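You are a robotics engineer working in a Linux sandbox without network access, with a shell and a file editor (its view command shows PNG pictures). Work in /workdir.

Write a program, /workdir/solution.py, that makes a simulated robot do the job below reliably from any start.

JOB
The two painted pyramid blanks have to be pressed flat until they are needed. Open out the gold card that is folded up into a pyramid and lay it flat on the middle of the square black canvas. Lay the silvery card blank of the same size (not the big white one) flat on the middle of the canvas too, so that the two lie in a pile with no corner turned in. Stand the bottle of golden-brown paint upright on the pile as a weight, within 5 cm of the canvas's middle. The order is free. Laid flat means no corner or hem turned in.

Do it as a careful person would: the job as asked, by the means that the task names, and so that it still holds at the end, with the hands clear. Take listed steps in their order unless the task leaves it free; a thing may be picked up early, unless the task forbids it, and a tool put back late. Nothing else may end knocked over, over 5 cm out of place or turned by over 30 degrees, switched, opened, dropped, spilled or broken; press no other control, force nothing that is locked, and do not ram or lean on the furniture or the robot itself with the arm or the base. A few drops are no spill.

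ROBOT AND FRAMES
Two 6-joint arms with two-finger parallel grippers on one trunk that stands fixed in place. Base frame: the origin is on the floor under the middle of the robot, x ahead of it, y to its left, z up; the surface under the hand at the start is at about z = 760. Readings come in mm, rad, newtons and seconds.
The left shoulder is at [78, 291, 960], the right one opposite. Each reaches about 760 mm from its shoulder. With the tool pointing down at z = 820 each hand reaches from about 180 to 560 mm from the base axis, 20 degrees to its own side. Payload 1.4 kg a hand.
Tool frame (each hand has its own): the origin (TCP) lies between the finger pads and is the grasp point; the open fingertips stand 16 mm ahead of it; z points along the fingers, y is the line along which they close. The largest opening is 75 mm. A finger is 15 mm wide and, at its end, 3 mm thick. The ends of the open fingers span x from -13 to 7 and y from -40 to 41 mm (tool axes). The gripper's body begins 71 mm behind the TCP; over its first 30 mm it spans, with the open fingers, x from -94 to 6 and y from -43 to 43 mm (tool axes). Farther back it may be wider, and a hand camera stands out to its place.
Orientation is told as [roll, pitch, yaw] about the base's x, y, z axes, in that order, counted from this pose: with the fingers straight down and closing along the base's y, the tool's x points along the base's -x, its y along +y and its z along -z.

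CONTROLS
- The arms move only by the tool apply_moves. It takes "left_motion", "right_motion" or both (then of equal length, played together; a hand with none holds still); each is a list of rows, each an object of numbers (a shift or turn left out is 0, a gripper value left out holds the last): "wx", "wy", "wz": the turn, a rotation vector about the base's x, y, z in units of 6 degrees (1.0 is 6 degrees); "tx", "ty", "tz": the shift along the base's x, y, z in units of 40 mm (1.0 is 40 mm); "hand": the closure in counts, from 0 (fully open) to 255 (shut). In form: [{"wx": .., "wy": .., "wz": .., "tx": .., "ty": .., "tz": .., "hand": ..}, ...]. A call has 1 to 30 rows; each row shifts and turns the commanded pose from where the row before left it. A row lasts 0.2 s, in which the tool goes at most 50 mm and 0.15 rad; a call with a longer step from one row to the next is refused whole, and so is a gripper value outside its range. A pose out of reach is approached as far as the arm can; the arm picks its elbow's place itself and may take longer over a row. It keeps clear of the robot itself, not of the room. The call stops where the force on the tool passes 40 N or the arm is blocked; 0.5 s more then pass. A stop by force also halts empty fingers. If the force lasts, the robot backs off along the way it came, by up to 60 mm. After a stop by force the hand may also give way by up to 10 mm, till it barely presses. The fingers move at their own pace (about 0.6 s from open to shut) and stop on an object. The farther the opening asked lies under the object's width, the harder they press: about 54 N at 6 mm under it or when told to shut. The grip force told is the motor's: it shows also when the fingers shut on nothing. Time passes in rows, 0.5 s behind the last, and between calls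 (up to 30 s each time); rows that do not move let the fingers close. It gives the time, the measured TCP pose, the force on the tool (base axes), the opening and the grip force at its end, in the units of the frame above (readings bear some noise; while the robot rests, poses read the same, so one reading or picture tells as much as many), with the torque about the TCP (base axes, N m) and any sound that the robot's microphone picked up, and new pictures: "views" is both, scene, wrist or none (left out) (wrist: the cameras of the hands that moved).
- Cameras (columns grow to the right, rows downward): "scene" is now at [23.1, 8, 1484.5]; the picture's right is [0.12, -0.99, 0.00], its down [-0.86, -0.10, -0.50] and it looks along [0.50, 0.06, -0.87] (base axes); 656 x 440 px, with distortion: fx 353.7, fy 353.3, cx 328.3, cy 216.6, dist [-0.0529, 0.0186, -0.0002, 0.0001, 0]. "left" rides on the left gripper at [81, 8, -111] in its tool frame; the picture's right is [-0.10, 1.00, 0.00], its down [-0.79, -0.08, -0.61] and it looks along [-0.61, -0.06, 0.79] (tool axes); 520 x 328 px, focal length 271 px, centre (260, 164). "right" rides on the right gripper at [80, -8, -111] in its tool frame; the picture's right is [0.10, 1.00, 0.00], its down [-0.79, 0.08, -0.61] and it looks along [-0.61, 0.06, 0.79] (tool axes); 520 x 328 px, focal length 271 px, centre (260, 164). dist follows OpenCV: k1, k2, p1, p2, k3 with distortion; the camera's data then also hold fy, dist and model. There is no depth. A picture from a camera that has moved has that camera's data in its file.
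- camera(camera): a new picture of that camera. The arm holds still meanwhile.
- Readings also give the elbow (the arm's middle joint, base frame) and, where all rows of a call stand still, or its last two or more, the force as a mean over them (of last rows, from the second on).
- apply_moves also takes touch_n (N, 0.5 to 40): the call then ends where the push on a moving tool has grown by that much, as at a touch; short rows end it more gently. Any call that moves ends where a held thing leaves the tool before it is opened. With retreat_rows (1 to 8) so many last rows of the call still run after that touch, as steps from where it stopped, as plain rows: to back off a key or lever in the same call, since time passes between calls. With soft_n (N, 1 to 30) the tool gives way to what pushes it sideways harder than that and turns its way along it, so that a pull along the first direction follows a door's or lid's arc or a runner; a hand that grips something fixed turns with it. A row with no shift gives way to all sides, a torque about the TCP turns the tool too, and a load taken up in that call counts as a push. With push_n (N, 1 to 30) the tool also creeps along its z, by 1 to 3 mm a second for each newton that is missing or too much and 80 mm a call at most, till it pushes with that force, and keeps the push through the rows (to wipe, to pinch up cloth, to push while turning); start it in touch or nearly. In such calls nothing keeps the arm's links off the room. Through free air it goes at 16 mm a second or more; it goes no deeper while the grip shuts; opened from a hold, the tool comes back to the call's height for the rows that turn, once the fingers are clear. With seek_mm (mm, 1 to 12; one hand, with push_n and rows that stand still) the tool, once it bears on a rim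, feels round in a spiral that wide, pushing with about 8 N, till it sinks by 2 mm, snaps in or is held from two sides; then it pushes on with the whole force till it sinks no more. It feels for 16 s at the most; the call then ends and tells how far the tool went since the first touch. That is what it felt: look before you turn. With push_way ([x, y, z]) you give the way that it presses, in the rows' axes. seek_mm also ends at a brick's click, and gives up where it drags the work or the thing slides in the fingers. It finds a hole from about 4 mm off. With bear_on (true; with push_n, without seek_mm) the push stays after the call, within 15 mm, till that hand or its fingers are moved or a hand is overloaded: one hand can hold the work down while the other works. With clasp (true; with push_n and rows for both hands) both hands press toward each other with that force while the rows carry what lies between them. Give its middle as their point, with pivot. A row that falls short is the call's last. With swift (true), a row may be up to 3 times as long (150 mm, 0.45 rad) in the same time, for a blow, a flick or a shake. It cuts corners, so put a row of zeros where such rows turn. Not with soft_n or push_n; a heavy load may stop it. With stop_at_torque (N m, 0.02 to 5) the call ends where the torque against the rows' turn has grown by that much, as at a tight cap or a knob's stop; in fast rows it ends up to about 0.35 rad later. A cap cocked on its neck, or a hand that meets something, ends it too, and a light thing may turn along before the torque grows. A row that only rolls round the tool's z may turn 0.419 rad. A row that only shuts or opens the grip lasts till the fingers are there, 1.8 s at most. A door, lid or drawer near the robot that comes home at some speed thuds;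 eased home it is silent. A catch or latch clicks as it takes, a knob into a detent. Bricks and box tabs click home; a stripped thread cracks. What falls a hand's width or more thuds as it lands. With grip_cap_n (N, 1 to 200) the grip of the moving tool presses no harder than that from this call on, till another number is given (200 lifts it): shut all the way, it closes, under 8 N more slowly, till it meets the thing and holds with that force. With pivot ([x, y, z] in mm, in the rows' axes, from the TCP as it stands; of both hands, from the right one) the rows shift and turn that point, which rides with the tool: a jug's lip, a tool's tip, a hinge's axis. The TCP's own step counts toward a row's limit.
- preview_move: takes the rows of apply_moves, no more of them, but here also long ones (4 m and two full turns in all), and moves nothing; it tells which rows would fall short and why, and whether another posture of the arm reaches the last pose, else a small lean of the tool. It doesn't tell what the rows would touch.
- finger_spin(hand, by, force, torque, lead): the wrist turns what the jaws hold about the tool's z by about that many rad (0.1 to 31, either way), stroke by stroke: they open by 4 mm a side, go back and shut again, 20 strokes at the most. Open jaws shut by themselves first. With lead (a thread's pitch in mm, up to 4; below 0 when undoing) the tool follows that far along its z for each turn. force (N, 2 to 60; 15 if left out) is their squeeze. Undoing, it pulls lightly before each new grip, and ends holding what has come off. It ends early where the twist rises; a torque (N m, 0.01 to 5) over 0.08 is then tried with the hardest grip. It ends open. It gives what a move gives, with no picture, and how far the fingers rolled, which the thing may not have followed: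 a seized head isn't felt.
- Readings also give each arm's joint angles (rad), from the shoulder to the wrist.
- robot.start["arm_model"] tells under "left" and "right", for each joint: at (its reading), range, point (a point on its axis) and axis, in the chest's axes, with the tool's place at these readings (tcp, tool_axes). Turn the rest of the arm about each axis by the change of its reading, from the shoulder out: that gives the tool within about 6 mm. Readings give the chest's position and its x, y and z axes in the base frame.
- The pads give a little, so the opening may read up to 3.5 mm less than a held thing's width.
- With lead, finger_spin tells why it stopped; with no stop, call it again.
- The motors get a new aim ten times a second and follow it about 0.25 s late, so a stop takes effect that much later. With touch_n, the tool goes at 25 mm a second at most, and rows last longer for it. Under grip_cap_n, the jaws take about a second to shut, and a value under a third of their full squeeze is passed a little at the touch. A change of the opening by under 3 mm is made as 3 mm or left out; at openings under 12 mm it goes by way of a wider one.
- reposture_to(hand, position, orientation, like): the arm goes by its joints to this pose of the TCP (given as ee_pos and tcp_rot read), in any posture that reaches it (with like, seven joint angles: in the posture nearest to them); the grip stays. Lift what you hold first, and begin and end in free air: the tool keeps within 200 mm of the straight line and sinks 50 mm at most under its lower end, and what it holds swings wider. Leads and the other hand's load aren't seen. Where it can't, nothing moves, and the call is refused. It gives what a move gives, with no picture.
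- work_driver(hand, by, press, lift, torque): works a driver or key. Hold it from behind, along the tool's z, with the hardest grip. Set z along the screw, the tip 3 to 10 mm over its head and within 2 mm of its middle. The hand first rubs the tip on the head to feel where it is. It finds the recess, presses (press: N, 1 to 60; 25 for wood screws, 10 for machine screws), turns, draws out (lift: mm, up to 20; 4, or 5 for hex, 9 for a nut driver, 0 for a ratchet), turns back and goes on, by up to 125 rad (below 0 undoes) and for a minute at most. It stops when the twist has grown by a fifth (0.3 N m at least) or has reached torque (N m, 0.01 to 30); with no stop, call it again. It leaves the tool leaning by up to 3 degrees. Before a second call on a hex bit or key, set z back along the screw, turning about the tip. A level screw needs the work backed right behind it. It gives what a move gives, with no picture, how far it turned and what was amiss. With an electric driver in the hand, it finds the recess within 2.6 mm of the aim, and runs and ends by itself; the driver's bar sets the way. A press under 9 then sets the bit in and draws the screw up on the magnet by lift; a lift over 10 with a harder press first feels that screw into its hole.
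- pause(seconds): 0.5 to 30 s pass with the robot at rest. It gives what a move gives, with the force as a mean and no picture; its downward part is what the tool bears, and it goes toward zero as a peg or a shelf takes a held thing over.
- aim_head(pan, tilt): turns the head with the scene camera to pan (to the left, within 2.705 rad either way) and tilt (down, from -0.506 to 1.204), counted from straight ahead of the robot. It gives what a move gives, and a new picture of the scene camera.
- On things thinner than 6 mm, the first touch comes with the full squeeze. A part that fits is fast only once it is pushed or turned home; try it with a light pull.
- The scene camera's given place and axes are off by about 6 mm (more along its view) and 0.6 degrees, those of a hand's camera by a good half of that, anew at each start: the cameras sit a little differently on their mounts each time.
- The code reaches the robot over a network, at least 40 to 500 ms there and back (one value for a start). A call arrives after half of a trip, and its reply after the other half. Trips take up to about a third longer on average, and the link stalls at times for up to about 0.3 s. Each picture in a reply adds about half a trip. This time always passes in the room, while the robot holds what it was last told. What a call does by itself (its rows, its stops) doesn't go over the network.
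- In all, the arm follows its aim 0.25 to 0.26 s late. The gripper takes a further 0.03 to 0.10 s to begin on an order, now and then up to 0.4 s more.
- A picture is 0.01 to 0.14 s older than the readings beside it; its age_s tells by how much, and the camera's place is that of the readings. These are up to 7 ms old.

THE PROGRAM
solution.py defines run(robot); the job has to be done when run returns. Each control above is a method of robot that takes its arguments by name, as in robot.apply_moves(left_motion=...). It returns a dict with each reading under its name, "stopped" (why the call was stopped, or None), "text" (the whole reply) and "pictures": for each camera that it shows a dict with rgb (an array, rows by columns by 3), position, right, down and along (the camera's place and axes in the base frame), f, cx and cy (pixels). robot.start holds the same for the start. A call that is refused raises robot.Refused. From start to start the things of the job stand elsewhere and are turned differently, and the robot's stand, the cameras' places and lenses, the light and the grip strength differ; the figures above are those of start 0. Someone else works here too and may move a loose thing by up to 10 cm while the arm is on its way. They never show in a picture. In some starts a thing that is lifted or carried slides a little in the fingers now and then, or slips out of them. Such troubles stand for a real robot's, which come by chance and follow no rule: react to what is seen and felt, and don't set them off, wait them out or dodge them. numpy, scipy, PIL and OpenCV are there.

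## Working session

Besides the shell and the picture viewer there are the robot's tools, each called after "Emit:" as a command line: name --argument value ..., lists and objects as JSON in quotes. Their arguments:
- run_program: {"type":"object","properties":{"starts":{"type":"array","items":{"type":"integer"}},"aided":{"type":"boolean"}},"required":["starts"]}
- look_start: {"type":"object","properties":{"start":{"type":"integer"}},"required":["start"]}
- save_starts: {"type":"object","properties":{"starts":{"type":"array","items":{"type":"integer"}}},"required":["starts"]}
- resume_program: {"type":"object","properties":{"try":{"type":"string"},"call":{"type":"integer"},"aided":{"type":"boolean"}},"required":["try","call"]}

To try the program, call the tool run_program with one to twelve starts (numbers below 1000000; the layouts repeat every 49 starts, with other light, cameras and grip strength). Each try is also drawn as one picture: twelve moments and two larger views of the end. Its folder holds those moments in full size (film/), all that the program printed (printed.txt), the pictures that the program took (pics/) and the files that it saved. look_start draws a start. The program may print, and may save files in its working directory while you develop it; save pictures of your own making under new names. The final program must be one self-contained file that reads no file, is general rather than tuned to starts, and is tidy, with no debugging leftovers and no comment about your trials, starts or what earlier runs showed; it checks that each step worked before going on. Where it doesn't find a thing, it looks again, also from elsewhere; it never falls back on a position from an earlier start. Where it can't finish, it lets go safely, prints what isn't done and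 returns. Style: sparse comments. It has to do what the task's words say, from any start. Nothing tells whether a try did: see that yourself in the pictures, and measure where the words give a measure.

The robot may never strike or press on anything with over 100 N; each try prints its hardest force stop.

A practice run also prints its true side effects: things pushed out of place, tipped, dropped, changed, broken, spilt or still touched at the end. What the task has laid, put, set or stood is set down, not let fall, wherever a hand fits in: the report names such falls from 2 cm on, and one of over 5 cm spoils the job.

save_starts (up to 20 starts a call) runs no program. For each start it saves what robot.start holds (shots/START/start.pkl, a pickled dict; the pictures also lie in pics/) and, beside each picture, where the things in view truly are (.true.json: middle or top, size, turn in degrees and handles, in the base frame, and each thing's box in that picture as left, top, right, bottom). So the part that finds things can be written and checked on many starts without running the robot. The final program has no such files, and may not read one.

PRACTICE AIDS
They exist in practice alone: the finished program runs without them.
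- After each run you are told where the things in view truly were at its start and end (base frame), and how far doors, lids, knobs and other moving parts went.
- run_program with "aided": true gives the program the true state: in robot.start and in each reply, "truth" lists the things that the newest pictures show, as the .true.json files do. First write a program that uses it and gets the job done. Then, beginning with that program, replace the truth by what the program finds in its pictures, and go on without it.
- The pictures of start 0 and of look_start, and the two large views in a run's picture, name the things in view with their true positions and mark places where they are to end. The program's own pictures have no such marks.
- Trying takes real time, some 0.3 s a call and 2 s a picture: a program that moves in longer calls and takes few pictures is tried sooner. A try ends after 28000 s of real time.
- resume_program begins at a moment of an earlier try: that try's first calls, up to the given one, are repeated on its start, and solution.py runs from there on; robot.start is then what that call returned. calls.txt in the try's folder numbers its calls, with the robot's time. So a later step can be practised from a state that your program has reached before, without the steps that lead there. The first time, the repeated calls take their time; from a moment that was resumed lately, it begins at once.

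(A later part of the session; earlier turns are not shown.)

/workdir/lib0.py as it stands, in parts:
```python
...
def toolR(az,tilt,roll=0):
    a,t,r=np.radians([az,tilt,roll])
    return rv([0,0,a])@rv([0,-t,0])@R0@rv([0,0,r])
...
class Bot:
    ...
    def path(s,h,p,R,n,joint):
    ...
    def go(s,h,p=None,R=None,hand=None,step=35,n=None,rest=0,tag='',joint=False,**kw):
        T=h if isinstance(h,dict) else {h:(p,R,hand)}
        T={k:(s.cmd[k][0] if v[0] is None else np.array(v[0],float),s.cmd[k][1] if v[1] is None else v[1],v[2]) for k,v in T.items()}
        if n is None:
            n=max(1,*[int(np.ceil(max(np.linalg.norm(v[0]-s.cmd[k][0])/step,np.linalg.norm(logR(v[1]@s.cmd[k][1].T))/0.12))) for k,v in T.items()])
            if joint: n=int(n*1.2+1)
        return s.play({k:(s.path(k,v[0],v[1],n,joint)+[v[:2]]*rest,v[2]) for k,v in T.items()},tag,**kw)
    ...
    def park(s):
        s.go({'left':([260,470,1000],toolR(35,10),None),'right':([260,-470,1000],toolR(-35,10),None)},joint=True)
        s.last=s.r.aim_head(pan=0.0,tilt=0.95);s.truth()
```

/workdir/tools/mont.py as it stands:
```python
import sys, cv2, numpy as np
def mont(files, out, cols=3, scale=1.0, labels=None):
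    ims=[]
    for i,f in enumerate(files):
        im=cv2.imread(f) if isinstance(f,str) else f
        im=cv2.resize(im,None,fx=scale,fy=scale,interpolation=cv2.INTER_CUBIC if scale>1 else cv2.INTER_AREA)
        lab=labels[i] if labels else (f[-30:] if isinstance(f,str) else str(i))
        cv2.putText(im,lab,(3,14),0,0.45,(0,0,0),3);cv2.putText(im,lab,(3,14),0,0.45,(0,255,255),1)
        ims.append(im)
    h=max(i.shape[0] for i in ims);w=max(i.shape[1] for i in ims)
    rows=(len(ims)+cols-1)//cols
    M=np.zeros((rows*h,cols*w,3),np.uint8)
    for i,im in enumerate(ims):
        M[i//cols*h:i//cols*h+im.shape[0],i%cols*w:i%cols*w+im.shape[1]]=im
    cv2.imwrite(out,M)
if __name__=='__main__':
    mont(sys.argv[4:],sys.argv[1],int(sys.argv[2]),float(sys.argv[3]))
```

Emit:
run_program --starts '[0]' --aided true

```text
start 0: the program ran to its end; ended at 34 s after 14 calls; force stops 0; side effects: none; picture: runs/006_start0/film.png
truly, at the start (base frame, mm): folded gold pyramid middle [726.0, 142.0, 792.0], its own corners [[603.0, 150.0, 767.0], [603.0, 141.0, 767.0], [789.0, 32.0, 762.0], [795.0, 248.0, 762.0]], 73% lying open; middle of the canvas top [343.0, 19.0, 775.0], turned -5.0 degrees; top silver blank middle [672.0, 139.0, 764.0], its own corners [[774.0, 1.0, 764.0], [828.0, 210.0, 761.0], [615.0, 263.0, 767.0], [558.0, 59.0, 766.0]], 100% lying open; gold paint bottle middle [597.0, -277.0, 807.0], turned 134.0 degrees; black canvas panel middle [343.0, 19.0, 768.0], turned -5.0 degrees; gold paint cap middle [597.0, -277.0, 849.0], turned 134.0 degrees; dial middle [290.0, -470.0, 808.0], turned to 0.0 degrees (shut 0.0, open 355.0); kitchen timer middle [290.0, -470.0, 777.0], turned 100.0 degrees
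truly, at the end (base frame, mm): folded gold pyramid middle [755.0, 138.0, 775.0], its own corners [[619.0, 220.0, 764.0], [631.0, 39.0, 761.0], [846.0, 36.0, 765.0], [832.0, 251.0, 765.0]], 100% lying open; middle of the canvas top [343.0, 19.0, 775.0], turned -5.0 degrees; top silver blank middle [678.0, 137.0, 761.0], its own corners [[779.0, -1.0, 761.0], [834.0, 208.0, 761.0], [621.0, 262.0, 762.0], [563.0, 57.0, 763.0]], 100% lying open; gold paint bottle middle [597.0, -277.0, 807.0], turned 134.0 degrees; gold paint cap middle [597.0, -277.0, 849.0], turned 134.0 degrees; big white pyramid blank middle [564.0, 436.0, 761.0], its own corners [[426.0, 594.0, 762.0], [361.0, 334.0, 761.0], [656.0, 286.0, 764.0], [698.0, 545.0, 765.0]], 100% lying open; dish of gold paint middle [590.0, -380.0, 774.0], turned 90.0 degrees; black canvas panel middle [343.0, 19.0, 768.0], turned -5.0 degrees; dish of silver paint middle [690.0, -380.0, 774.0], turned 90.0 degrees
truly, parts that move: dial turns from 0 (shut) to 355 (open) degrees: 0 at the start, 0 to 0 on the way, 0 at the end
.3] rot [-0.  -0.1 -0.4] F [-4.3, -1.1, -0.2] o 74.9 0.1 
    T folded gol [[602, 151, 762], [602, 139, 763], [789, 32, 760], [795, 248, 760]] 847.0 0.74 [726.0, 142.0, 789.0]
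    T top silver [[774, 1, 761], [828, 210, 760], [615, 263, 763], [558, 58, 763]] 763.0 1.0 [672.0, 139.0, 761.0]
 l t=19.2 cmd [718. 144. 835.] err [ 2.1 -2.1 14.1] rot [-0.5 -1.   0.3] F [-2.5, 0.0, 1.9] o 0.0 40.2 
 r t=19.2 cmd [ 520. -150.  880.] err [-2.9 -0.9  3.3] rot [-0.  -0.1 -0.4] F [-4.1, -1.6, -0.9] o 74.9 0.1 
    T folded gol [[602, 175, 762], [605, 94, 763], [813, 37, 761], [803, 252, 762]] 836.0 0.87 [734.0, 141.0, 784.0]
    T top silver [[778, 3, 761], [831, 212, 760], [618, 265, 763], [561, 59, 763]] 763.0 1.0 [676.0, 140.0, 761.0]
 l t=20.6 cmd [718. 144. 815.] err [ 2.6 -2.5 14.5] rot [-0.5 -1.   0.3] F [-0.6, -0.9, 3.1] o 0.0 40.2 
 r t=20.6 cmd [ 520. -150.  880.] err [-2.8 -0.9  3.3] rot [-0.  -0.1 -0.4] F [-4.8, -1.3, -0.5] o 74.9 0.1 
    T folded gol [[607, 203, 762], [619, 53, 761], [834, 38, 764], [817, 252, 764]] 818.0 1.0 [744.0, 138.0, 778.0]
    T top silver [[779, 3, 761], [833, 212, 760], [620, 265, 762], [563, 60, 763]] 764.0 1.0 [677.0, 140.0, 761.0]
 l t=22.0 cmd [718. 144. 795.] err [ 1.5 -1.9 11.7] rot [-0.3 -0.7  0.3] F [-0.8, -1.2, 1.7] o 0.0 39.6 
 r t=22.0 cmd [ 520. -150.  880.] err [-2.7 -0.9  3.4] rot [-0.  -0.1 -0.4] F [-4.5, -0.3, -0.9] o 74.9 0.1 
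    T folded gol [[615, 227, 763], [629, 28, 760], [844, 36, 768], [829, 250, 769]] 795.0 1.0 [751.0, 137.0, 772.0]
    T top silver [[779, -1, 761], [834, 208, 761], [621, 262, 762], [563, 57, 763]] 765.0 1.0 [678.0, 137.0, 761.0]
 l t=23.4 cmd [718. 144. 780.] err [ 0.7 -2.  10.2] rot [-0.2 -0.6  0.3] F [-2.0, -0.1, 1.3] o 0.0 40.2 
 r t=23.4 cmd [ 520. -150.  880.] err [-2.7 -0.9  3.4] rot [-0.  -0.1 -0.4] F [-4.2, -0.3, -0.7] o 74.9 0.0 
    T folded gol [[617, 234, 763], [633, 20, 760], [847, 37, 770], [831, 250, 770]] 777.0 1.0 [753.0, 137.0, 766.0]
 l t=25.8 cmd [718. 144. 900.] err [ -1.4  -0.4 -15.5] rot [0.2 1.1 0.3] F [-0.2, 0.2, -3.2] o 0.0 40.4 
 r t=25.8 cmd [ 520. -150.  880.] err [-2.6 -0.8  3.4] rot [-0.  -0.1 -0.4] F [-4.3, -1.3, 0.3] o 74.9 0.2 
    T folded gol [[619, 220, 764], [631, 39, 761], [846, 36, 765], [832, 251, 765]] 805.0 1.0 [755.0, 138.0, 775.0]
 l t=27.8 cmd [600. 300. 950.] err [ 0.2 -2.1 -4.4] rot [-0.1  0.6  0.3] F [7.3, -0.7, -0.2] o 0.0 40.1 
 r t=27.8 cmd [ 520. -150.  880.] err [-2.5 -0.8  3.4] rot [-0.  -0.1 -0.4] F [-3.5, -0.3, -0.3] o 74.9 0.0
```

```bash
cd /workdir; head -16 runs/006_start0/printed.txt | cut -c1-220; ls runs/006_start0/pics/*.png | xargs -n1 basename | tr '\n' ' '; python3 tools/mont.py view/a.png 3 1.0 runs/006_start0/pics/0{05,09,10,11}_left.png runs/006_start0/pics/0{10,12}_right.png runs/006_start0/pics/0{05,10,14}_scene.png
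```

```text
 l t=3.5 cmd [ 260.  470. 1000.] err [ 0.3 -0.3  0.3] rot [-0.2  0.3 -0.1] F [3.7, 1.9, 1.3] o 74.9 0.1 
 r t=3.5 cmd [ 260. -470. 1000.] err [-0.2  0.   0.2] rot [ 0.1  0.5 -0. ] F [4.4, -0.1, 2.3] o 74.9 0.1 
    T big white  [[426, 594, 762], [361, 334, 761], [656, 286, 764], [698, 545, 765]] 765.0 1.0 [564.0, 436.0, 761.0]
[ 0.10652757 -0.46818053 -0.16617898]
 l t=10.6 cmd [600. 170. 950.] err [-2.5 -0.1  0.9] rot [-0.4  0.4  0.2] F [-7.8, 3.8, -0.7] o 0.0 40.2 
 r t=14.6 cmd [ 520. -150.  880.] err [-3.5 -2.4  2.9] rot [-0.2 -0.1 -0.6] F [-9.7, -2.3, -1.5] o 74.9 0.1 
 l t=16.1 cmd [718. 144. 885.] err [-3.1 -2.7  6.9] rot [-0.3 -0.7  0.2] F [-16.0, 4.9, -0.5] o 0.0 39.9 
[-0.28929521  0.17401122 -0.69293397]
 l t=17.9 cmd [718. 144. 855.] err [ 0.3 -1.9 11.4] rot [-0.3 -0.7  0.3] F [-1.0, 0.5, 2.4] o 0.0 40.2 
 r t=17.9 cmd [ 520. -150.  880.] err [-2.9 -0.9  3.3] rot [-0.  -0.1 -0.4] F [-4.3, -1.1, -0.2] o 74.9 0.1 
    T folded gol [[602, 151, 762], [602, 139, 763], [789, 32, 760], [795, 248, 760]] 847.0 0.74 [726.0, 142.0, 789.0]
    T top silver [[774, 1, 761], [828, 210, 760], [615, 263, 763], [558, 58, 763]] 763.0 1.0 [672.0, 139.0, 761.0]
 l t=19.2 cmd [718. 144. 835.] err [ 2.1 -2.1 14.1] rot [-0.5 -1.   0.3] F [-2.5, 0.0, 1.9] o 0.0 40.2 
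 r t=19.2 cmd [ 520. -150.  880.] err [-2.9 -0.9  3.3] rot [-0.  -0.1 -0.4] F [-4.1, -1.6, -0.9] o 74.9 0.1 
    T folded gol [[602, 175, 762], [605, 94, 763], [813, 37, 761], [803, 252, 762]] 836.0 0.87 [734.0, 141.0, 784.0]
    T top silver [[778, 3, 761], [831, 212, 760], [618, 265, 763], [561, 59, 763]] 763.0 1.0 [676.0, 140.0, 761.0]
000_left.png 000_right.png 000_scene.png 002_scene.png 005_right.png 005_scene.png 006_left.png 006_scene.png 007_left.png 007_right.png 007_scene.png 008_left.png 008_right.png 008_scene.png 009_left.png 009_right.png 009_scene.png 010_left.png 010_right.png 010_scene.png 011_left.png 011_right.png 011_scene.png 012_left.png 012_right.png 012_scene.png 013_left.png 013_right.png 013_scene.png 016_scene.png [ WARN:0@0.010] global loadsave.cpp:275 findDecoder imread_('runs/006_start0/pics/005_left.png'): can't open/read file: check file path/integrity
Traceback (most recent call last):
  File "/workdir/tools/mont.py", line 17, in <module>
    mont(sys.argv[4:],sys.argv[1],int(sys.argv[2]),float(sys.argv[3]))
    ~~~~^^^^^^^^^^^^^^^^^^^^^^^^^^^^^^^^^^^^^^^^^^^^^^^^^^^^^^^^^^^^^^
  File "/workdir/tools/mont.py", line 6, in mont
    im=cv2.resize(im,None,fx=scale,fy=scale,interpolation=cv2.INTER_CUBIC if scale>1 else cv2.INTER_AREA)
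cv2.error: OpenCV(4.12.0) /io/opencv/modules/imgproc/src/resize.cpp:4208: error: (-215:Assertion failed) !ssize.empty() in function 'resize'
```

View /workdir/view/a.png

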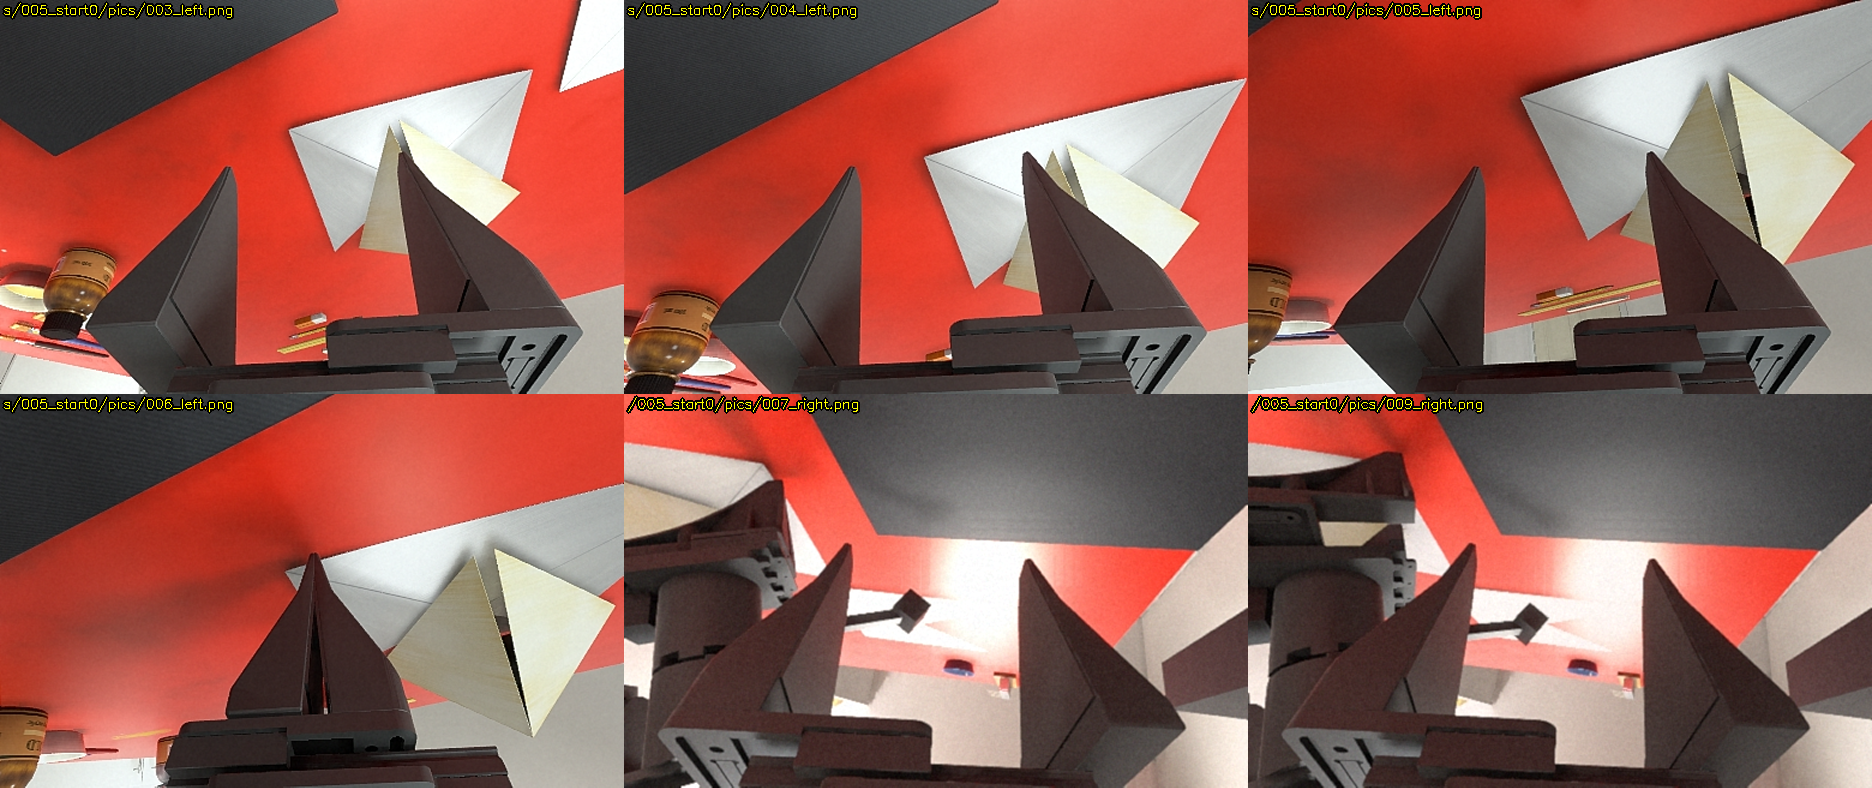

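```bash
cd /workdir && python3 tools/mont.py view/a.png 3 1.0 runs/006_start0/pics/0{06,09,11,12}_left.png runs/006_start0/pics/0{11,13}_right.png runs/006_start0/pics/0{06,11,16}_scene.png
```

```text
(no output)
```

View /workdir/view/a.png

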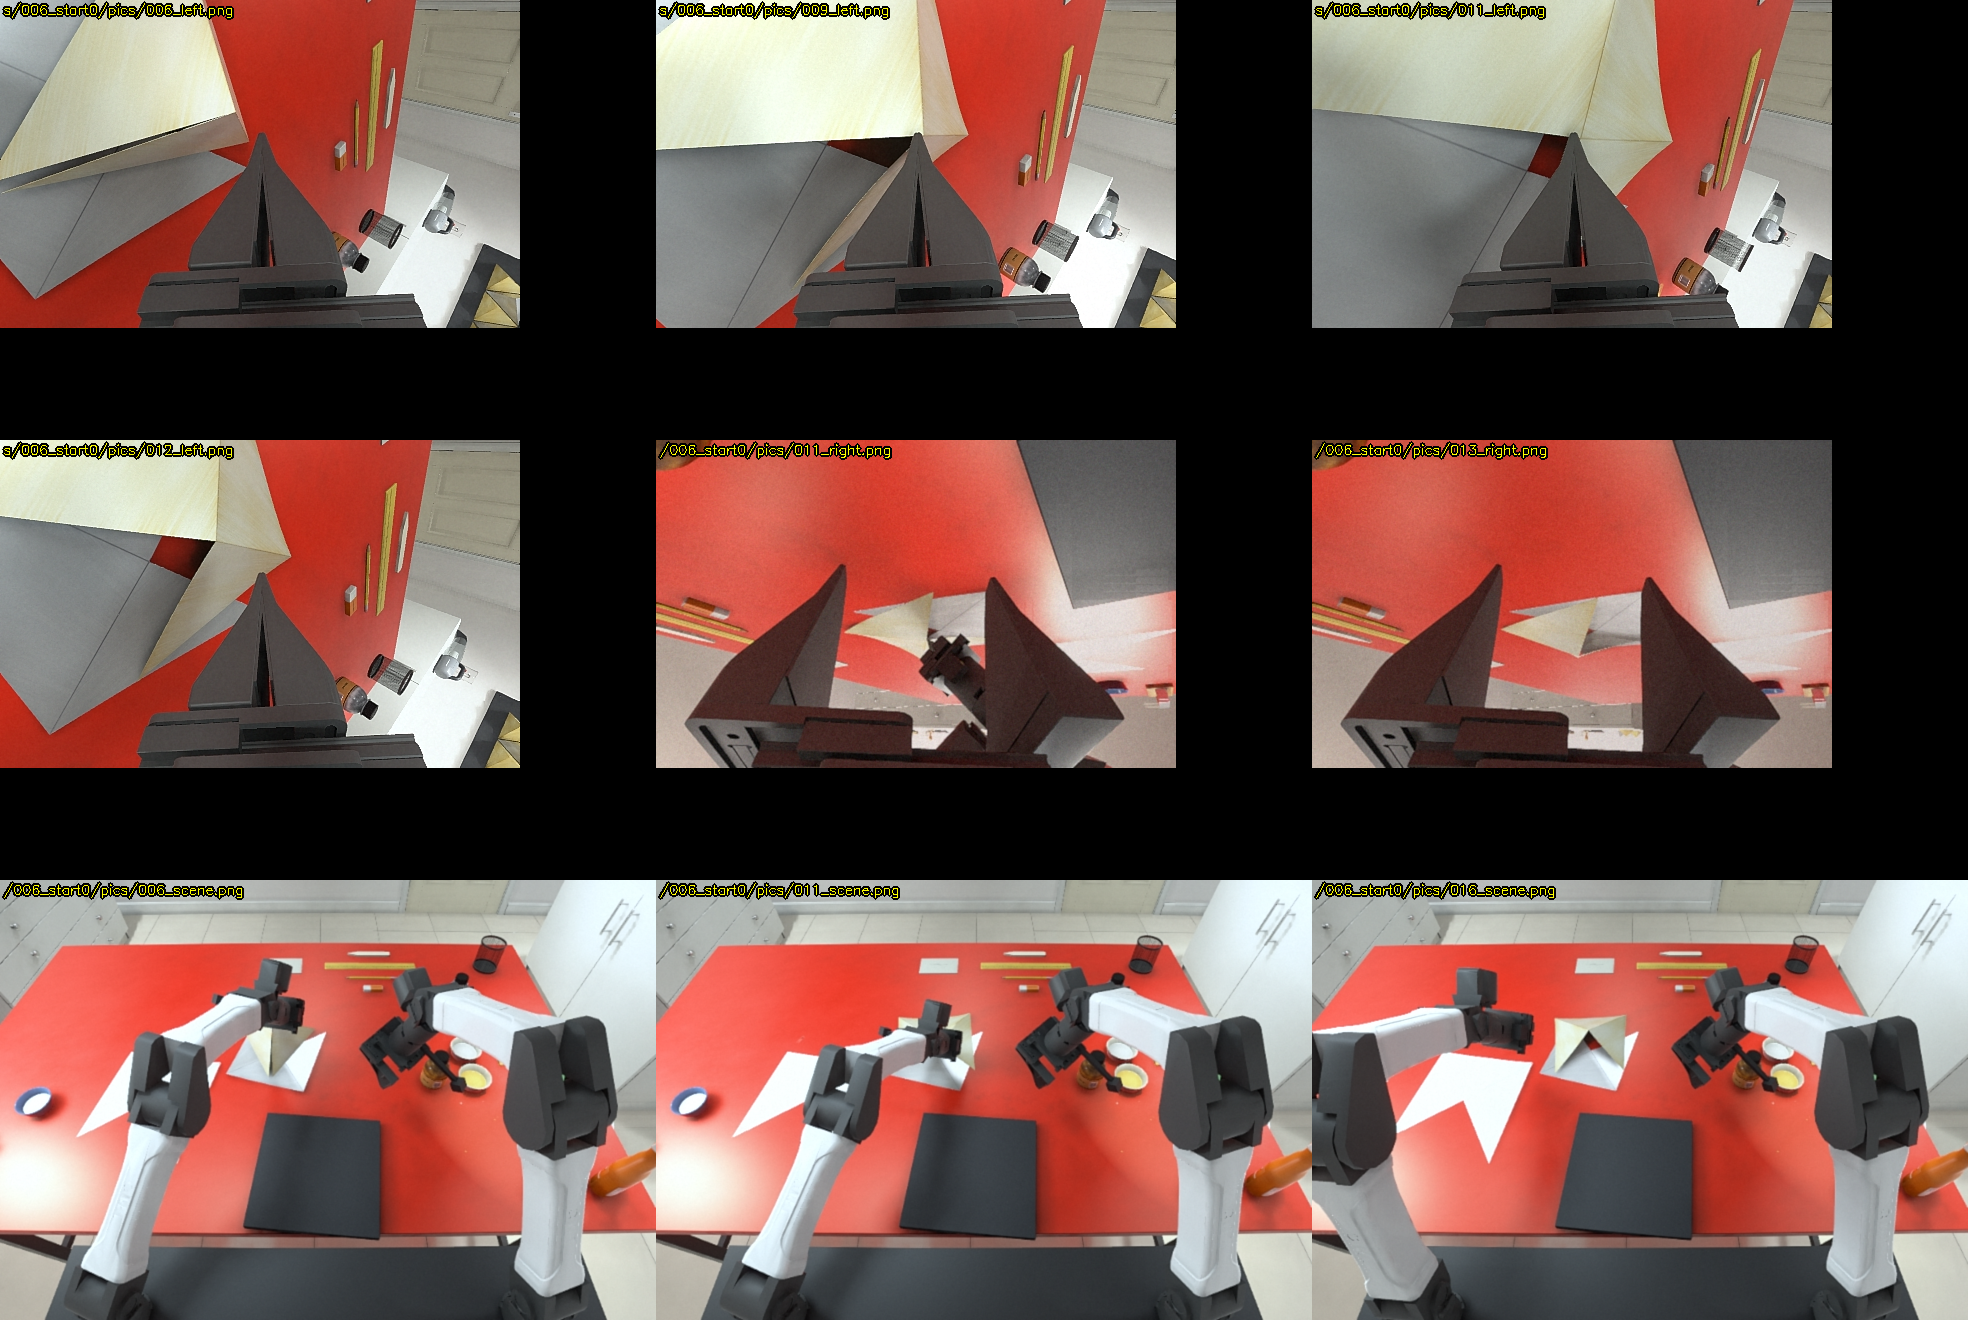

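```bash
cd /workdir && cat > tools/last.py <<'E'
import sys,glob,os,re
sys.path.insert(0,'/workdir/tools')
from mont import mont
import cv2
# usage: last.py run(or -) cols scale pattern...   (pattern like 005_left, or 'left' for all left pics)
run=sorted(glob.glob('/workdir/runs/*'))[-1] if sys.argv[1]=='-' else glob.glob('/workdir/runs/'+sys.argv[1]+'*')[0]
F=[]
for p in sys.argv[4:]:
    F+=[f for f in sorted(glob.glob(run+'/pics/*.png')) if re.search(p,os.path.basename(f)) and not os.path.basename(f).startswith('000')]
ims=[cv2.imread(f) for f in F]
ims=[cv2.resize(i,(489,328),interpolation=cv2.INTER_AREA) if i.shape[1]>600 and any(j.shape[1]<600 for j in ims) else i for i in ims]
mont(ims,'/workdir/view/a.png',int(sys.argv[2]),float(sys.argv[3]),[os.path.basename(f)[:-4] for f in F])
print(run,len(F))
E
cat > solution.py <<'E'
import sys,os
sys.path.insert(0,'/workdir')
from lib0 import *
def run(robot):
    b=Bot(robot)
    b.park()
    C=np.array(b.T['top silver blank']['own_corners'],float)
    mid=C.mean(0);c=C[3].copy();c[2]=760
    d=mid-c;d[2]=0;d/=np.linalg.norm(d)
    az=np.degrees(np.arctan2(d[1],d[0]))
    R=toolR(az,40,-90)
    w=30;s=-np.sign(R[2,1])
    tip=R@np.array([0,s*w/2,16])
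    H=int(255*(1-w/75))
    up=np.array([0,0,1.])
    b.go('left',[500,290,830],toolR(-50,15),joint=True)
    b.go('right',c-25*d-tip+80*up,R,hand=H,joint=True)
    b.go('right',c-25*d-tip+15*up,R,step=15,views='wrist')
    for z in (0,-10,-20): b.go('right',c-25*d-tip+z*up,R,step=5)
    for a in (-10,0,10,20,35):
        b.go({'right':(c+a*d-tip-18*up,R,None),'left':(None,None,None)},step=3,views='wrist')
    b.go({'right':(None,None,255),'left':(None,None,None)},rest=4,views='wrist')
    b.go({'right':(c+0*d-tip+50*up,R,None),'left':(None,None,None)},step=10,views='both')
E
```

```text
(no output)
```

Emit:
run_program --starts '[0]' --aided true

```text
start 0: the program ran to its end; ended at 33 s after 15 calls; force stops 0; side effects: silver blank is still touched; picture: runs/007_start0/film.png
truly, at the start (base frame, mm): folded gold pyramid middle [726.0, 142.0, 792.0], its own corners [[603.0, 150.0, 767.0], [603.0, 141.0, 767.0], [789.0, 32.0, 762.0], [795.0, 248.0, 762.0]], 73% lying open; middle of the canvas top [343.0, 19.0, 775.0], turned -5.0 degrees; top silver blank middle [672.0, 139.0, 764.0], its own corners [[774.0, 1.0, 764.0], [828.0, 210.0, 761.0], [615.0, 263.0, 767.0], [558.0, 59.0, 766.0]], 100% lying open; gold paint bottle middle [597.0, -277.0, 807.0], turned 134.0 degrees; black canvas panel middle [343.0, 19.0, 768.0], turned -5.0 degrees; gold paint cap middle [597.0, -277.0, 849.0], turned 134.0 degrees; dial middle [290.0, -470.0, 808.0], turned to 0.0 degrees (shut 0.0, open 355.0); kitchen timer middle [290.0, -470.0, 777.0], turned 100.0 degrees
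truly, at the end (base frame, mm): folded gold pyramid middle [695.0, 100.0, 794.0], its own corners [[573.0, 113.0, 774.0], [567.0, 104.0, 783.0], [747.0, -12.0, 761.0], [769.0, 202.0, 761.0]], 72% lying open; middle of the canvas top [343.0, 19.0, 775.0], turned -5.0 degrees; top silver blank middle [676.0, 125.0, 763.0], its own corners [[773.0, -16.0, 760.0], [834.0, 191.0, 761.0], [623.0, 251.0, 763.0], [573.0, 56.0, 808.0]], 100% lying open; gold paint bottle middle [597.0, -277.0, 807.0], turned 134.0 degrees; big white pyramid blank middle [564.0, 436.0, 761.0], its own corners [[426.0, 594.0, 762.0], [361.0, 334.0, 761.0], [656.0, 286.0, 765.0], [698.0, 545.0, 765.0]], 100% lying open; black canvas panel middle [343.0, 19.0, 768.0], turned -5.0 degrees; gold paint cap middle [597.0, -277.0, 849.0], turned 134.0 degrees; dish of white glue middle [515.0, 725.0, 774.0], turned 90.0 degrees; dish of gold paint middle [590.0, -380.0, 774.0], turned 90.0 degrees
truly, parts that move: dial turns from 0 (shut) to 355 (open) degrees: 0 at the start, 0 to 0 on the way, 0 at the end
t=21.6 cmd [500. 290. 830.] err [-3.1  1.1  3.2] rot [0.3 0.  0.4] F [-3.1, 0.3, -0.1] o 74.9 0.2 
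    T top silver [[774, 1, 761], [828, 210, 761], [615, 263, 763], [558, 58, 763]] 765.0 1.0 [672.0, 139.0, 761.0]
 r t=23.1 cmd [559.  60. 764.] err [-0.2  7.5 22.4] rot [ 0.8 -1.5  0.1] F [-8.4, -4.2, 6.4] o 29.7 0.0 
 l t=23.1 cmd [500. 290. 830.] err [-3.1  1.1  3.2] rot [0.3 0.  0.4] F [-3.4, 0.2, 0.4] o 74.9 0.1 
    T top silver [[776, 2, 761], [831, 212, 761], [618, 265, 763], [560, 61, 764]] 764.0 1.0 [675.0, 141.0, 761.0]
 r t=24.7 cmd [568.  64. 764.] err [-0.8  8.7 22.6] rot [ 0.9 -1.4  0.3] F [-8.8, -4.7, 6.0] o 29.7 0.1 
 l t=24.7 cmd [500. 290. 830.] err [-3.   1.   3.1] rot [0.3 0.  0.4] F [-3.6, 0.9, 1.2] o 74.9 0.0 
    T top silver [[784, 8, 761], [839, 217, 761], [626, 271, 763], [568, 66, 765]] 765.0 1.0 [683.0, 146.0, 761.0]
 r t=26.2 cmd [577.  69. 764.] err [-0.4  9.7 22.5] rot [ 1.1 -1.5  0.3] F [-7.9, -5.7, 5.7] o 29.7 0.0 
 l t=26.2 cmd [500. 290. 830.] err [-3.   1.   3.1] rot [0.3 0.  0.4] F [-3.9, -0.1, 1.1] o 74.9 0.0 
    T top silver [[793, 15, 761], [848, 224, 761], [635, 277, 763], [577, 72, 765]] 765.0 1.0 [692.0, 152.0, 761.0]
 r t=28.2 cmd [590.  76. 764.] err [-1.3  9.9 22.8] rot [ 1.1 -1.5  0.3] F [-9.0, -5.4, 5.6] o 29.7 0.0 
 l t=28.2 cmd [500. 290. 830.] err [-3.   1.   3.1] rot [0.3 0.  0.4] F [-3.2, 0.3, 1.5] o 74.9 0.0 
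    T top silver [[807, 24, 761], [859, 234, 761], [646, 285, 763], [590, 80, 764]] 764.0 1.0 [704.0, 161.0, 761.0]
 r t=30.1 cmd [590.  76. 764.] err [ 4.1  8.6 23.3] rot [ 1.8 -2.2  0.1] F [-7.1, -5.3, 4.6] o 1.8 54.1 
 l t=30.1 cmd [500. 290. 830.] err [-3.   1.   3.1] rot [0.3 0.  0.4] F [-2.8, 0.8, 0.0] o 74.9 0.0 
    T folded gol [[610, 151, 761], [608, 139, 762], [790, 23, 761], [807, 237, 761]] 847.0 0.75 [732.0, 135.0, 789.0]
    T top silver [[815, 19, 760], [877, 226, 761], [665, 286, 763], [604, 85, 773]] 773.0 1.0 [718.0, 160.0, 761.0]
    T big white  [[426, 594, 762], [361, 334, 761], [656, 286, 765], [698, 545, 765]] 765.0 1.0 [564.0, 436.0, 761.0]
 r t=32.5 cmd [559.  60. 832.] err [ 2.7 -1.5 -8.2] rot [-0.3  0.2  0. ] F [2.8, 3.3, -3.3] o 1.4 54.3 
 l t=32.5 cmd [500. 290. 830.] err [-2.9  0.9  3.1] rot [0.3 0.  0.4] F [-2.6, 0.6, 0.8] o 74.9 0.1 
    T folded gol [[573, 113, 774], [567, 104, 783], [747, -12, 761], [769, 202, 761]] 853.0 0.72 [695.0, 100.0, 794.0]
    T top silver [[773, -16, 760], [834, 191, 761], [623, 251, 763], [573, 56, 808]] 808.0 1.0 [676.0, 125.0, 763.0]
```

```bash
cd /workdir && grep -v '^ l' runs/*007*/printed.txt | cut -c1-200; python3 tools/last.py - 4 0.95 right left
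```

```text
 r t=3.5 cmd [ 260. -470. 1000.] err [-0.2  0.   0.2] rot [ 0.1  0.5 -0. ] F [4.4, -0.1, 2.3] o 74.9 0.1 
    T big white  [[426, 594, 762], [361, 334, 761], [656, 286, 764], [698, 545, 765]] 765.0 1.0 [564.0, 436.0, 761.0]
 r t=14.8 cmd [537.  48. 862.] err [-2.  -0.6  3.8] rot [ 0.4  0.3 -0.1] F [1.6, 0.7, 0.5] o 29.7 0.1 
 r t=16.4 cmd [537.  48. 797.] err [0.4 1.7 8.4] rot [ 0.7 -0.2 -0.1] F [0.3, 0.3, 2.5] o 29.7 0.0 
 r t=17.7 cmd [537.  48. 782.] err [-0.3  1.   5.9] rot [ 0.3  0.  -0.1] F [-1.3, -1.1, 2.1] o 29.7 0.0 
 r t=18.8 cmd [537.  48. 772.] err [ 1.8  2.4 14.4] rot [ 0.7 -0.5 -0.1] F [-3.7, -2.3, 4.3] o 29.7 0.2 
 r t=19.8 cmd [537.  48. 762.] err [ 3.7  3.4 23.8] rot [ 0.9 -1.5 -0.4] F [-7.0, -5.0, 7.5] o 29.7 0.0 
 r t=21.6 cmd [550.  55. 764.] err [ 1.4  6.4 21.9] rot [ 0.7 -1.6 -0.1] F [-8.6, -5.7, 6.5] o 29.7 0.0 
    T top silver [[774, 1, 761], [828, 210, 761], [615, 263, 763], [558, 58, 763]] 765.0 1.0 [672.0, 139.0, 761.0]
 r t=23.1 cmd [559.  60. 764.] err [-0.2  7.5 22.4] rot [ 0.8 -1.5  0.1] F [-8.4, -4.2, 6.4] o 29.7 0.0 
    T top silver [[776, 2, 761], [831, 212, 761], [618, 265, 763], [560, 61, 764]] 764.0 1.0 [675.0, 141.0, 761.0]
 r t=24.7 cmd [568.  64. 764.] err [-0.8  8.7 22.6] rot [ 0.9 -1.4  0.3] F [-8.8, -4.7, 6.0] o 29.7 0.1 
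    T top silver [[784, 8, 761], [839, 217, 761], [626, 271, 763], [568, 66, 765]] 765.0 1.0 [683.0, 146.0, 761.0]
 r t=26.2 cmd [577.  69. 764.] err [-0.4  9.7 22.5] rot [ 1.1 -1.5  0.3] F [-7.9, -5.7, 5.7] o 29.7 0.0 
    T top silver [[793, 15, 761], [848, 224, 761], [635, 277, 763], [577, 72, 765]] 765.0 1.0 [692.0, 152.0, 761.0]
 r t=28.2 cmd [590.  76. 764.] err [-1.3  9.9 22.8] rot [ 1.1 -1.5  0.3] F [-9.0, -5.4, 5.6] o 29.7 0.0 
    T top silver [[807, 24, 761], [859, 234, 761], [646, 285, 763], [590, 80, 764]] 764.0 1.0 [704.0, 161.0, 761.0]
 r t=30.1 cmd [590.  76. 764.] err [ 4.1  8.6 23.3] rot [ 1.8 -2.2  0.1] F [-7.1, -5.3, 4.6] o 1.8 54.1 
    T folded gol [[610, 151, 761], [608, 139, 762], [790, 23, 761], [807, 237, 761]] 847.0 0.75 [732.0, 135.0, 789.0]
    T top silver [[815, 19, 760], [877, 226, 761], [665, 286, 763], [604, 85, 773]] 773.0 1.0 [718.0, 160.0, 761.0]
    T big white  [[426, 594, 762], [361, 334, 761], [656, 286, 765], [698, 545, 765]] 765.0 1.0 [564.0, 436.0, 761.0]
 r t=32.5 cmd [559.  60. 832.] err [ 2.7 -1.5 -8.2] rot [-0.3  0.2  0. ] F [2.8, 3.3, -3.3] o 1.4 54.3 
    T folded gol [[573, 113, 774], [567, 104, 783], [747, -12, 761], [769, 202, 761]] 853.0 0.72 [695.0, 100.0, 794.0]
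    T top silver [[773, -16, 760], [834, 191, 761], [623, 251, 763], [573, 56, 808]] 808.0 1.0 [676.0, 125.0, 763.0]
/workdir/runs/007_start0 15
```

View /workdir/view/a.png

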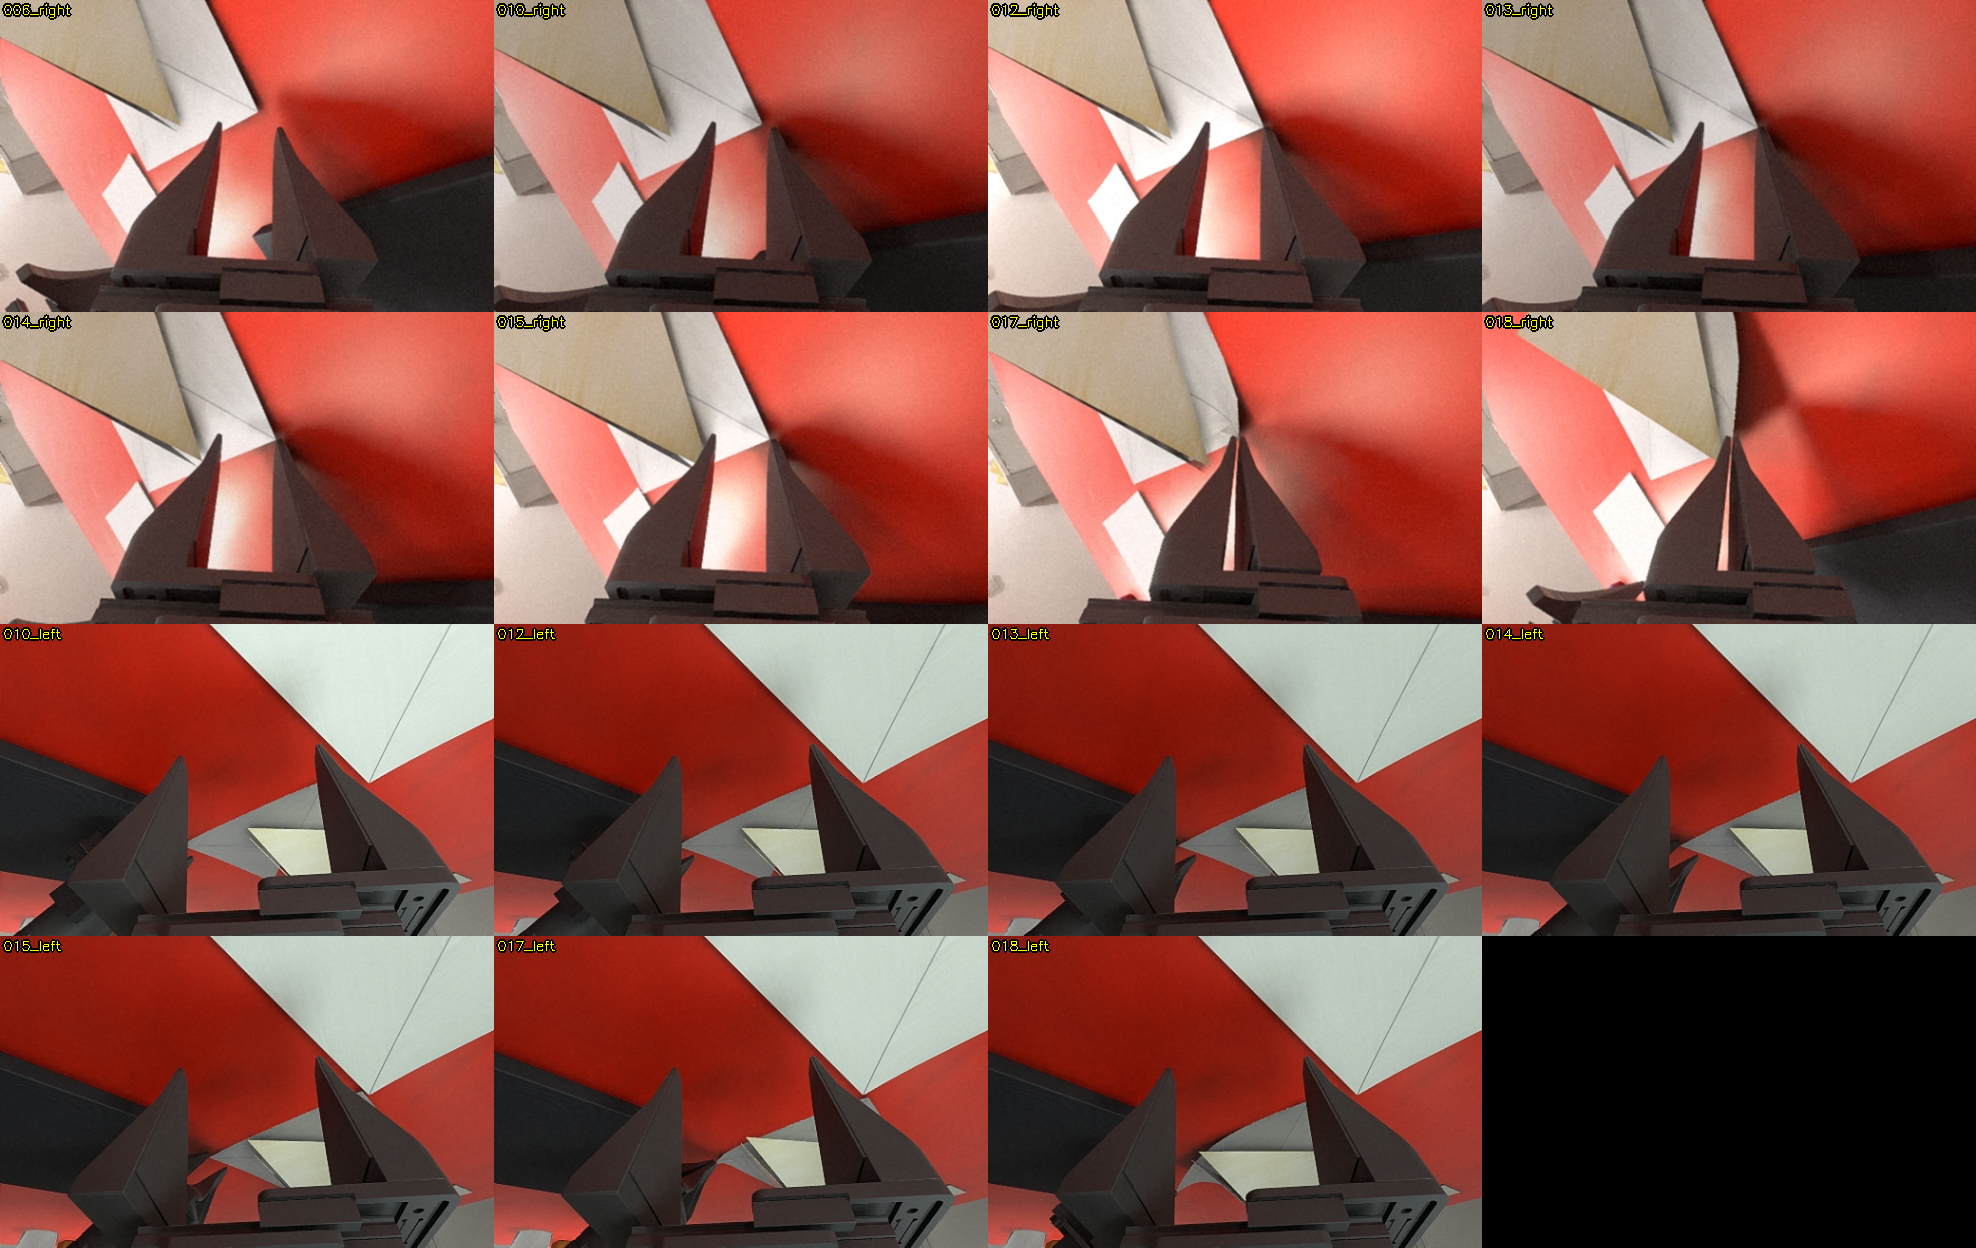

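```bash
cd /workdir
cat > solution.py <<'E'
import sys,os
sys.path.insert(0,'/workdir')
from lib0 import *
def run(robot):
    b=Bot(robot,resume='007_start0')
    b.go('left',[300,420,950],toolR(-20,25),joint=True)
    R=b.cmd['right'][1]
    b.go('right',[500,0,830],R,step=10,views='both')
    b.go('right',[440,-60,830],toolR(50,40,-90),step=10,views='both')
    b.go('right',[400,-130,840],toolR(80,45,-90),step=10,views='both')
    b.go('right',[400,-130,960],toolR(80,55,-90),step=10,views='both')
    b.go('right',[400,-130,1000],toolR(80,90,-90),step=10,views='both')
    b.go('right',[360,-50,900],toolR(90,55,-90),step=10,views='both')
    b.go('right',[350,-130,800],toolR(90,50,-90),step=10,views='both')
    b.go('right',hand=180,rest=3,views='both')
    b.go('right',[350,-170,830],step=10,views='both')
    b.go('right',[300,-300,950],toolR(30,20,0),joint=True,views='both')
E
```

```text
(no output)
```

Emit:
resume_program --try "007_start0" --call 15 --aided true

```text
start 0: the program ran to its end; ended at 54 s after 11 calls; force stops 0; side effects: none; picture: runs/008_start0/film.png
truly, at the start (base frame, mm): folded gold pyramid middle [726.0, 142.0, 792.0], its own corners [[603.0, 150.0, 767.0], [603.0, 141.0, 767.0], [789.0, 32.0, 762.0], [795.0, 248.0, 762.0]], 73% lying open; middle of the canvas top [343.0, 19.0, 775.0], turned -5.0 degrees; top silver blank middle [672.0, 139.0, 764.0], its own corners [[774.0, 1.0, 764.0], [828.0, 210.0, 761.0], [615.0, 263.0, 767.0], [558.0, 59.0, 766.0]], 100% lying open; gold paint bottle middle [597.0, -277.0, 807.0], turned 134.0 degrees; black canvas panel middle [343.0, 19.0, 768.0], turned -5.0 degrees; gold paint cap middle [597.0, -277.0, 849.0], turned 134.0 degrees; dial middle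 [290.0, -470.0, 808.0], turned to 0.0 degrees (shut 0.0, open 355.0); kitchen timer middle [290.0, -470.0, 777.0], turned 100.0 degrees
truly, at the end (base frame, mm): folded gold pyramid middle [507.0, 23.0, 800.0], its own corners [[392.0, -23.0, 781.0], [395.0, -38.0, 786.0], [609.0, -46.0, 761.0], [520.0, 150.0, 774.0]], 75% lying open; middle of the canvas top [343.0, 19.0, 775.0], turned -5.0 degrees; top silver blank middle [475.0, 33.0, 775.0], its own corners [[630.0, -36.0, 760.0], [574.0, 173.0, 767.0], [363.0, 113.0, 782.0], [415.0, -94.0, 781.0]], 100% lying open; gold paint bottle middle [597.0, -277.0, 807.0], turned 134.0 degrees; dial middle [290.0, -470.0, 808.0], turned to 0.0 degrees (shut 0.0, open 355.0); kitchen timer middle [290.0, -470.0, 777.0], turned 100.0 degrees; brush rinsing jar middle [450.0, -500.0, 807.0], turned 90.0 degrees; gold paint cap middle [597.0, -277.0, 849.0], turned 134.0 degrees; big white pyramid blank middle [564.0, 436.0, 761.0], its own corners [[426.0, 594.0, 762.0], [361.0, 334.0, 761.0], [656.0, 286.0, 765.0], [698.0, 545.0, 765.0]], 100% lying open; small spray bottle middle [310.0, -620.0, 872.0], turned 110.0 degrees; dish of gold paint middle [590.0, -380.0, 774.0], turned 90.0 degrees; black canvas panel middle [343.0, 19.0, 768.0], turned -5.0 degrees; dish of white glue middle [515.0, 725.0, 774.0], turned 90.0 degrees; sponge middle [550.0, -610.0, 775.0]; dish of silver paint middle [690.0, -380.0, 774.0], turned 90.0 degrees
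truly, parts that move: dial turns from 0 (shut) to 355 (open) degrees: 0 at the start, 0 to 0 on the way, 0 at the end
, 778.0]
 r t=43.8 cmd [ 400. -130. 1000.] err [  20.6   41.7 -157.5] rot [-43.   15.8 -16.4] F [3.3, 2.0, -3.5] o 1.4 54.6 
   > right hand out of reach, approached as far as the arm can: row 2 (row 2: joint 6 at its end (1 is at the shoulder); short by 10.0 mm and 0.052 rad)
    T folded gol [[394, -23, 803], [399, -41, 812], [608, -46, 763], [518, 150, 770]] 864.0 0.73 [510.0, 25.0, 807.0]
    T top silver [[632, -35, 760], [576, 172, 760], [368, 114, 801], [429, -82, 832]] 832.0 1.0 [478.0, 34.0, 781.0]
!! IK right [360. -50. 900.] 89.9 [ 0.43  0.1   2.41  0.09  0.73 -2.03]
 r t=44.8 cmd [360. -50. 900.] err [ 58.4 -36.8 -55.6] rot [ -9.6   3.6 -27.3] F [4.6, 1.3, -4.2] o 1.4 54.5 
   > right hand out of reach, approached as far as the arm can: row 1 (row 1: joint 6 at its end (1 is at the shoulder); short by 6.0 mm and 0.035 rad)
    T folded gol [[393, -22, 805], [397, -40, 814], [607, -45, 764], [517, 150, 770]] 865.0 0.74 [509.0, 26.0, 808.0]
    T top silver [[631, -35, 760], [575, 172, 760], [367, 115, 802], [427, -81, 834]] 834.0 1.0 [476.0, 34.0, 782.0]
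!! IK right [ 350. -130.  800.] 163.9 [ 0.2   0.34  2.58 -0.01  0.72 -2.03]
 r t=45.8 cmd [ 350. -130.  800.] err [66.8 42.2 43.1] rot [ -4.8   2.6 -27.4] F [2.8, 1.5, -1.7] o 1.4 54.5 
   > right hand out of reach, approached as far as the arm can: row 1 (row 1: joint 6 at its end (1 is at the shoulder); short by 8.0 mm and 0.052 rad)
    T folded gol [[391, -22, 803], [396, -41, 813], [605, -45, 763], [515, 150, 771]] 864.0 0.74 [507.0, 26.0, 808.0]
    T top silver [[629, -35, 760], [572, 173, 760], [364, 114, 801], [425, -82, 833]] 833.0 1.0 [474.0, 34.0, 782.0]
!! IK right [416.8 -87.8 843.1] 3.8 [ 0.45  0.26  2.43 -0.21  1.12 -2.03]
 r t=47.5 cmd [417. -88. 843.] err [-0.1  0.3  0. ] rot [0.1 0.1 0. ] F [0.6, 0.5, -1.1] o 22.4 0.0 
    T folded gol [[392, -23, 781], [395, -38, 786], [609, -46, 761], [520, 150, 774]] 858.0 0.75 [507.0, 23.0, 800.0]
    T top silver [[630, -36, 760], [574, 173, 767], [363, 113, 782], [415, -94, 781]] 782.0 1.0 [475.0, 33.0, 775.0]
!! IK right [ 350. -170.  830.] 45.9 [ 0.23  0.03  2.78 -0.23  0.99 -2.03]
 r t=48.6 cmd [ 350. -170.  830.] err [59.4 78.1 11. ] rot [0.1 0.1 0.1] F [3.5, 2.2, -2.0] o 22.4 0.0 
   > right hand out of reach, approached as far as the arm can: row 2 (row 2: joint 6 at its end (1 is at the shoulder); short by 11.0 mm and 0.0 rad)
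 r t=53.8 cmd [ 300. -300.  950.] err [0.2 1.5 2.5] rot [-0.5  0.3  0.6] F [2.9, -0.1, -0.2] o 22.4 0.1
```

```bash
cd /workdir; python3 tools/last.py - 4 0.95 '0(0[2-9]|1[01])_(scene|right)'
```

```text
Traceback (most recent call last):
  File "/workdir/tools/last.py", line 12, in <module>
    mont(ims,'/workdir/view/a.png',int(sys.argv[2]),float(sys.argv[3]),[os.path.basename(f)[:-4] for f in F])
    ~~~~^^^^^^^^^^^^^^^^^^^^^^^^^^^^^^^^^^^^^^^^^^^^^^^^^^^^^^^^^^^^^^^^^^^^^^^^^^^^^^^^^^^^^^^^^^^^^^^^^^^^^
  File "/workdir/tools/mont.py", line 10, in mont
    h=max(i.shape[0] for i in ims);w=max(i.shape[1] for i in ims)
ValueError: max() iterable argument is empty
```

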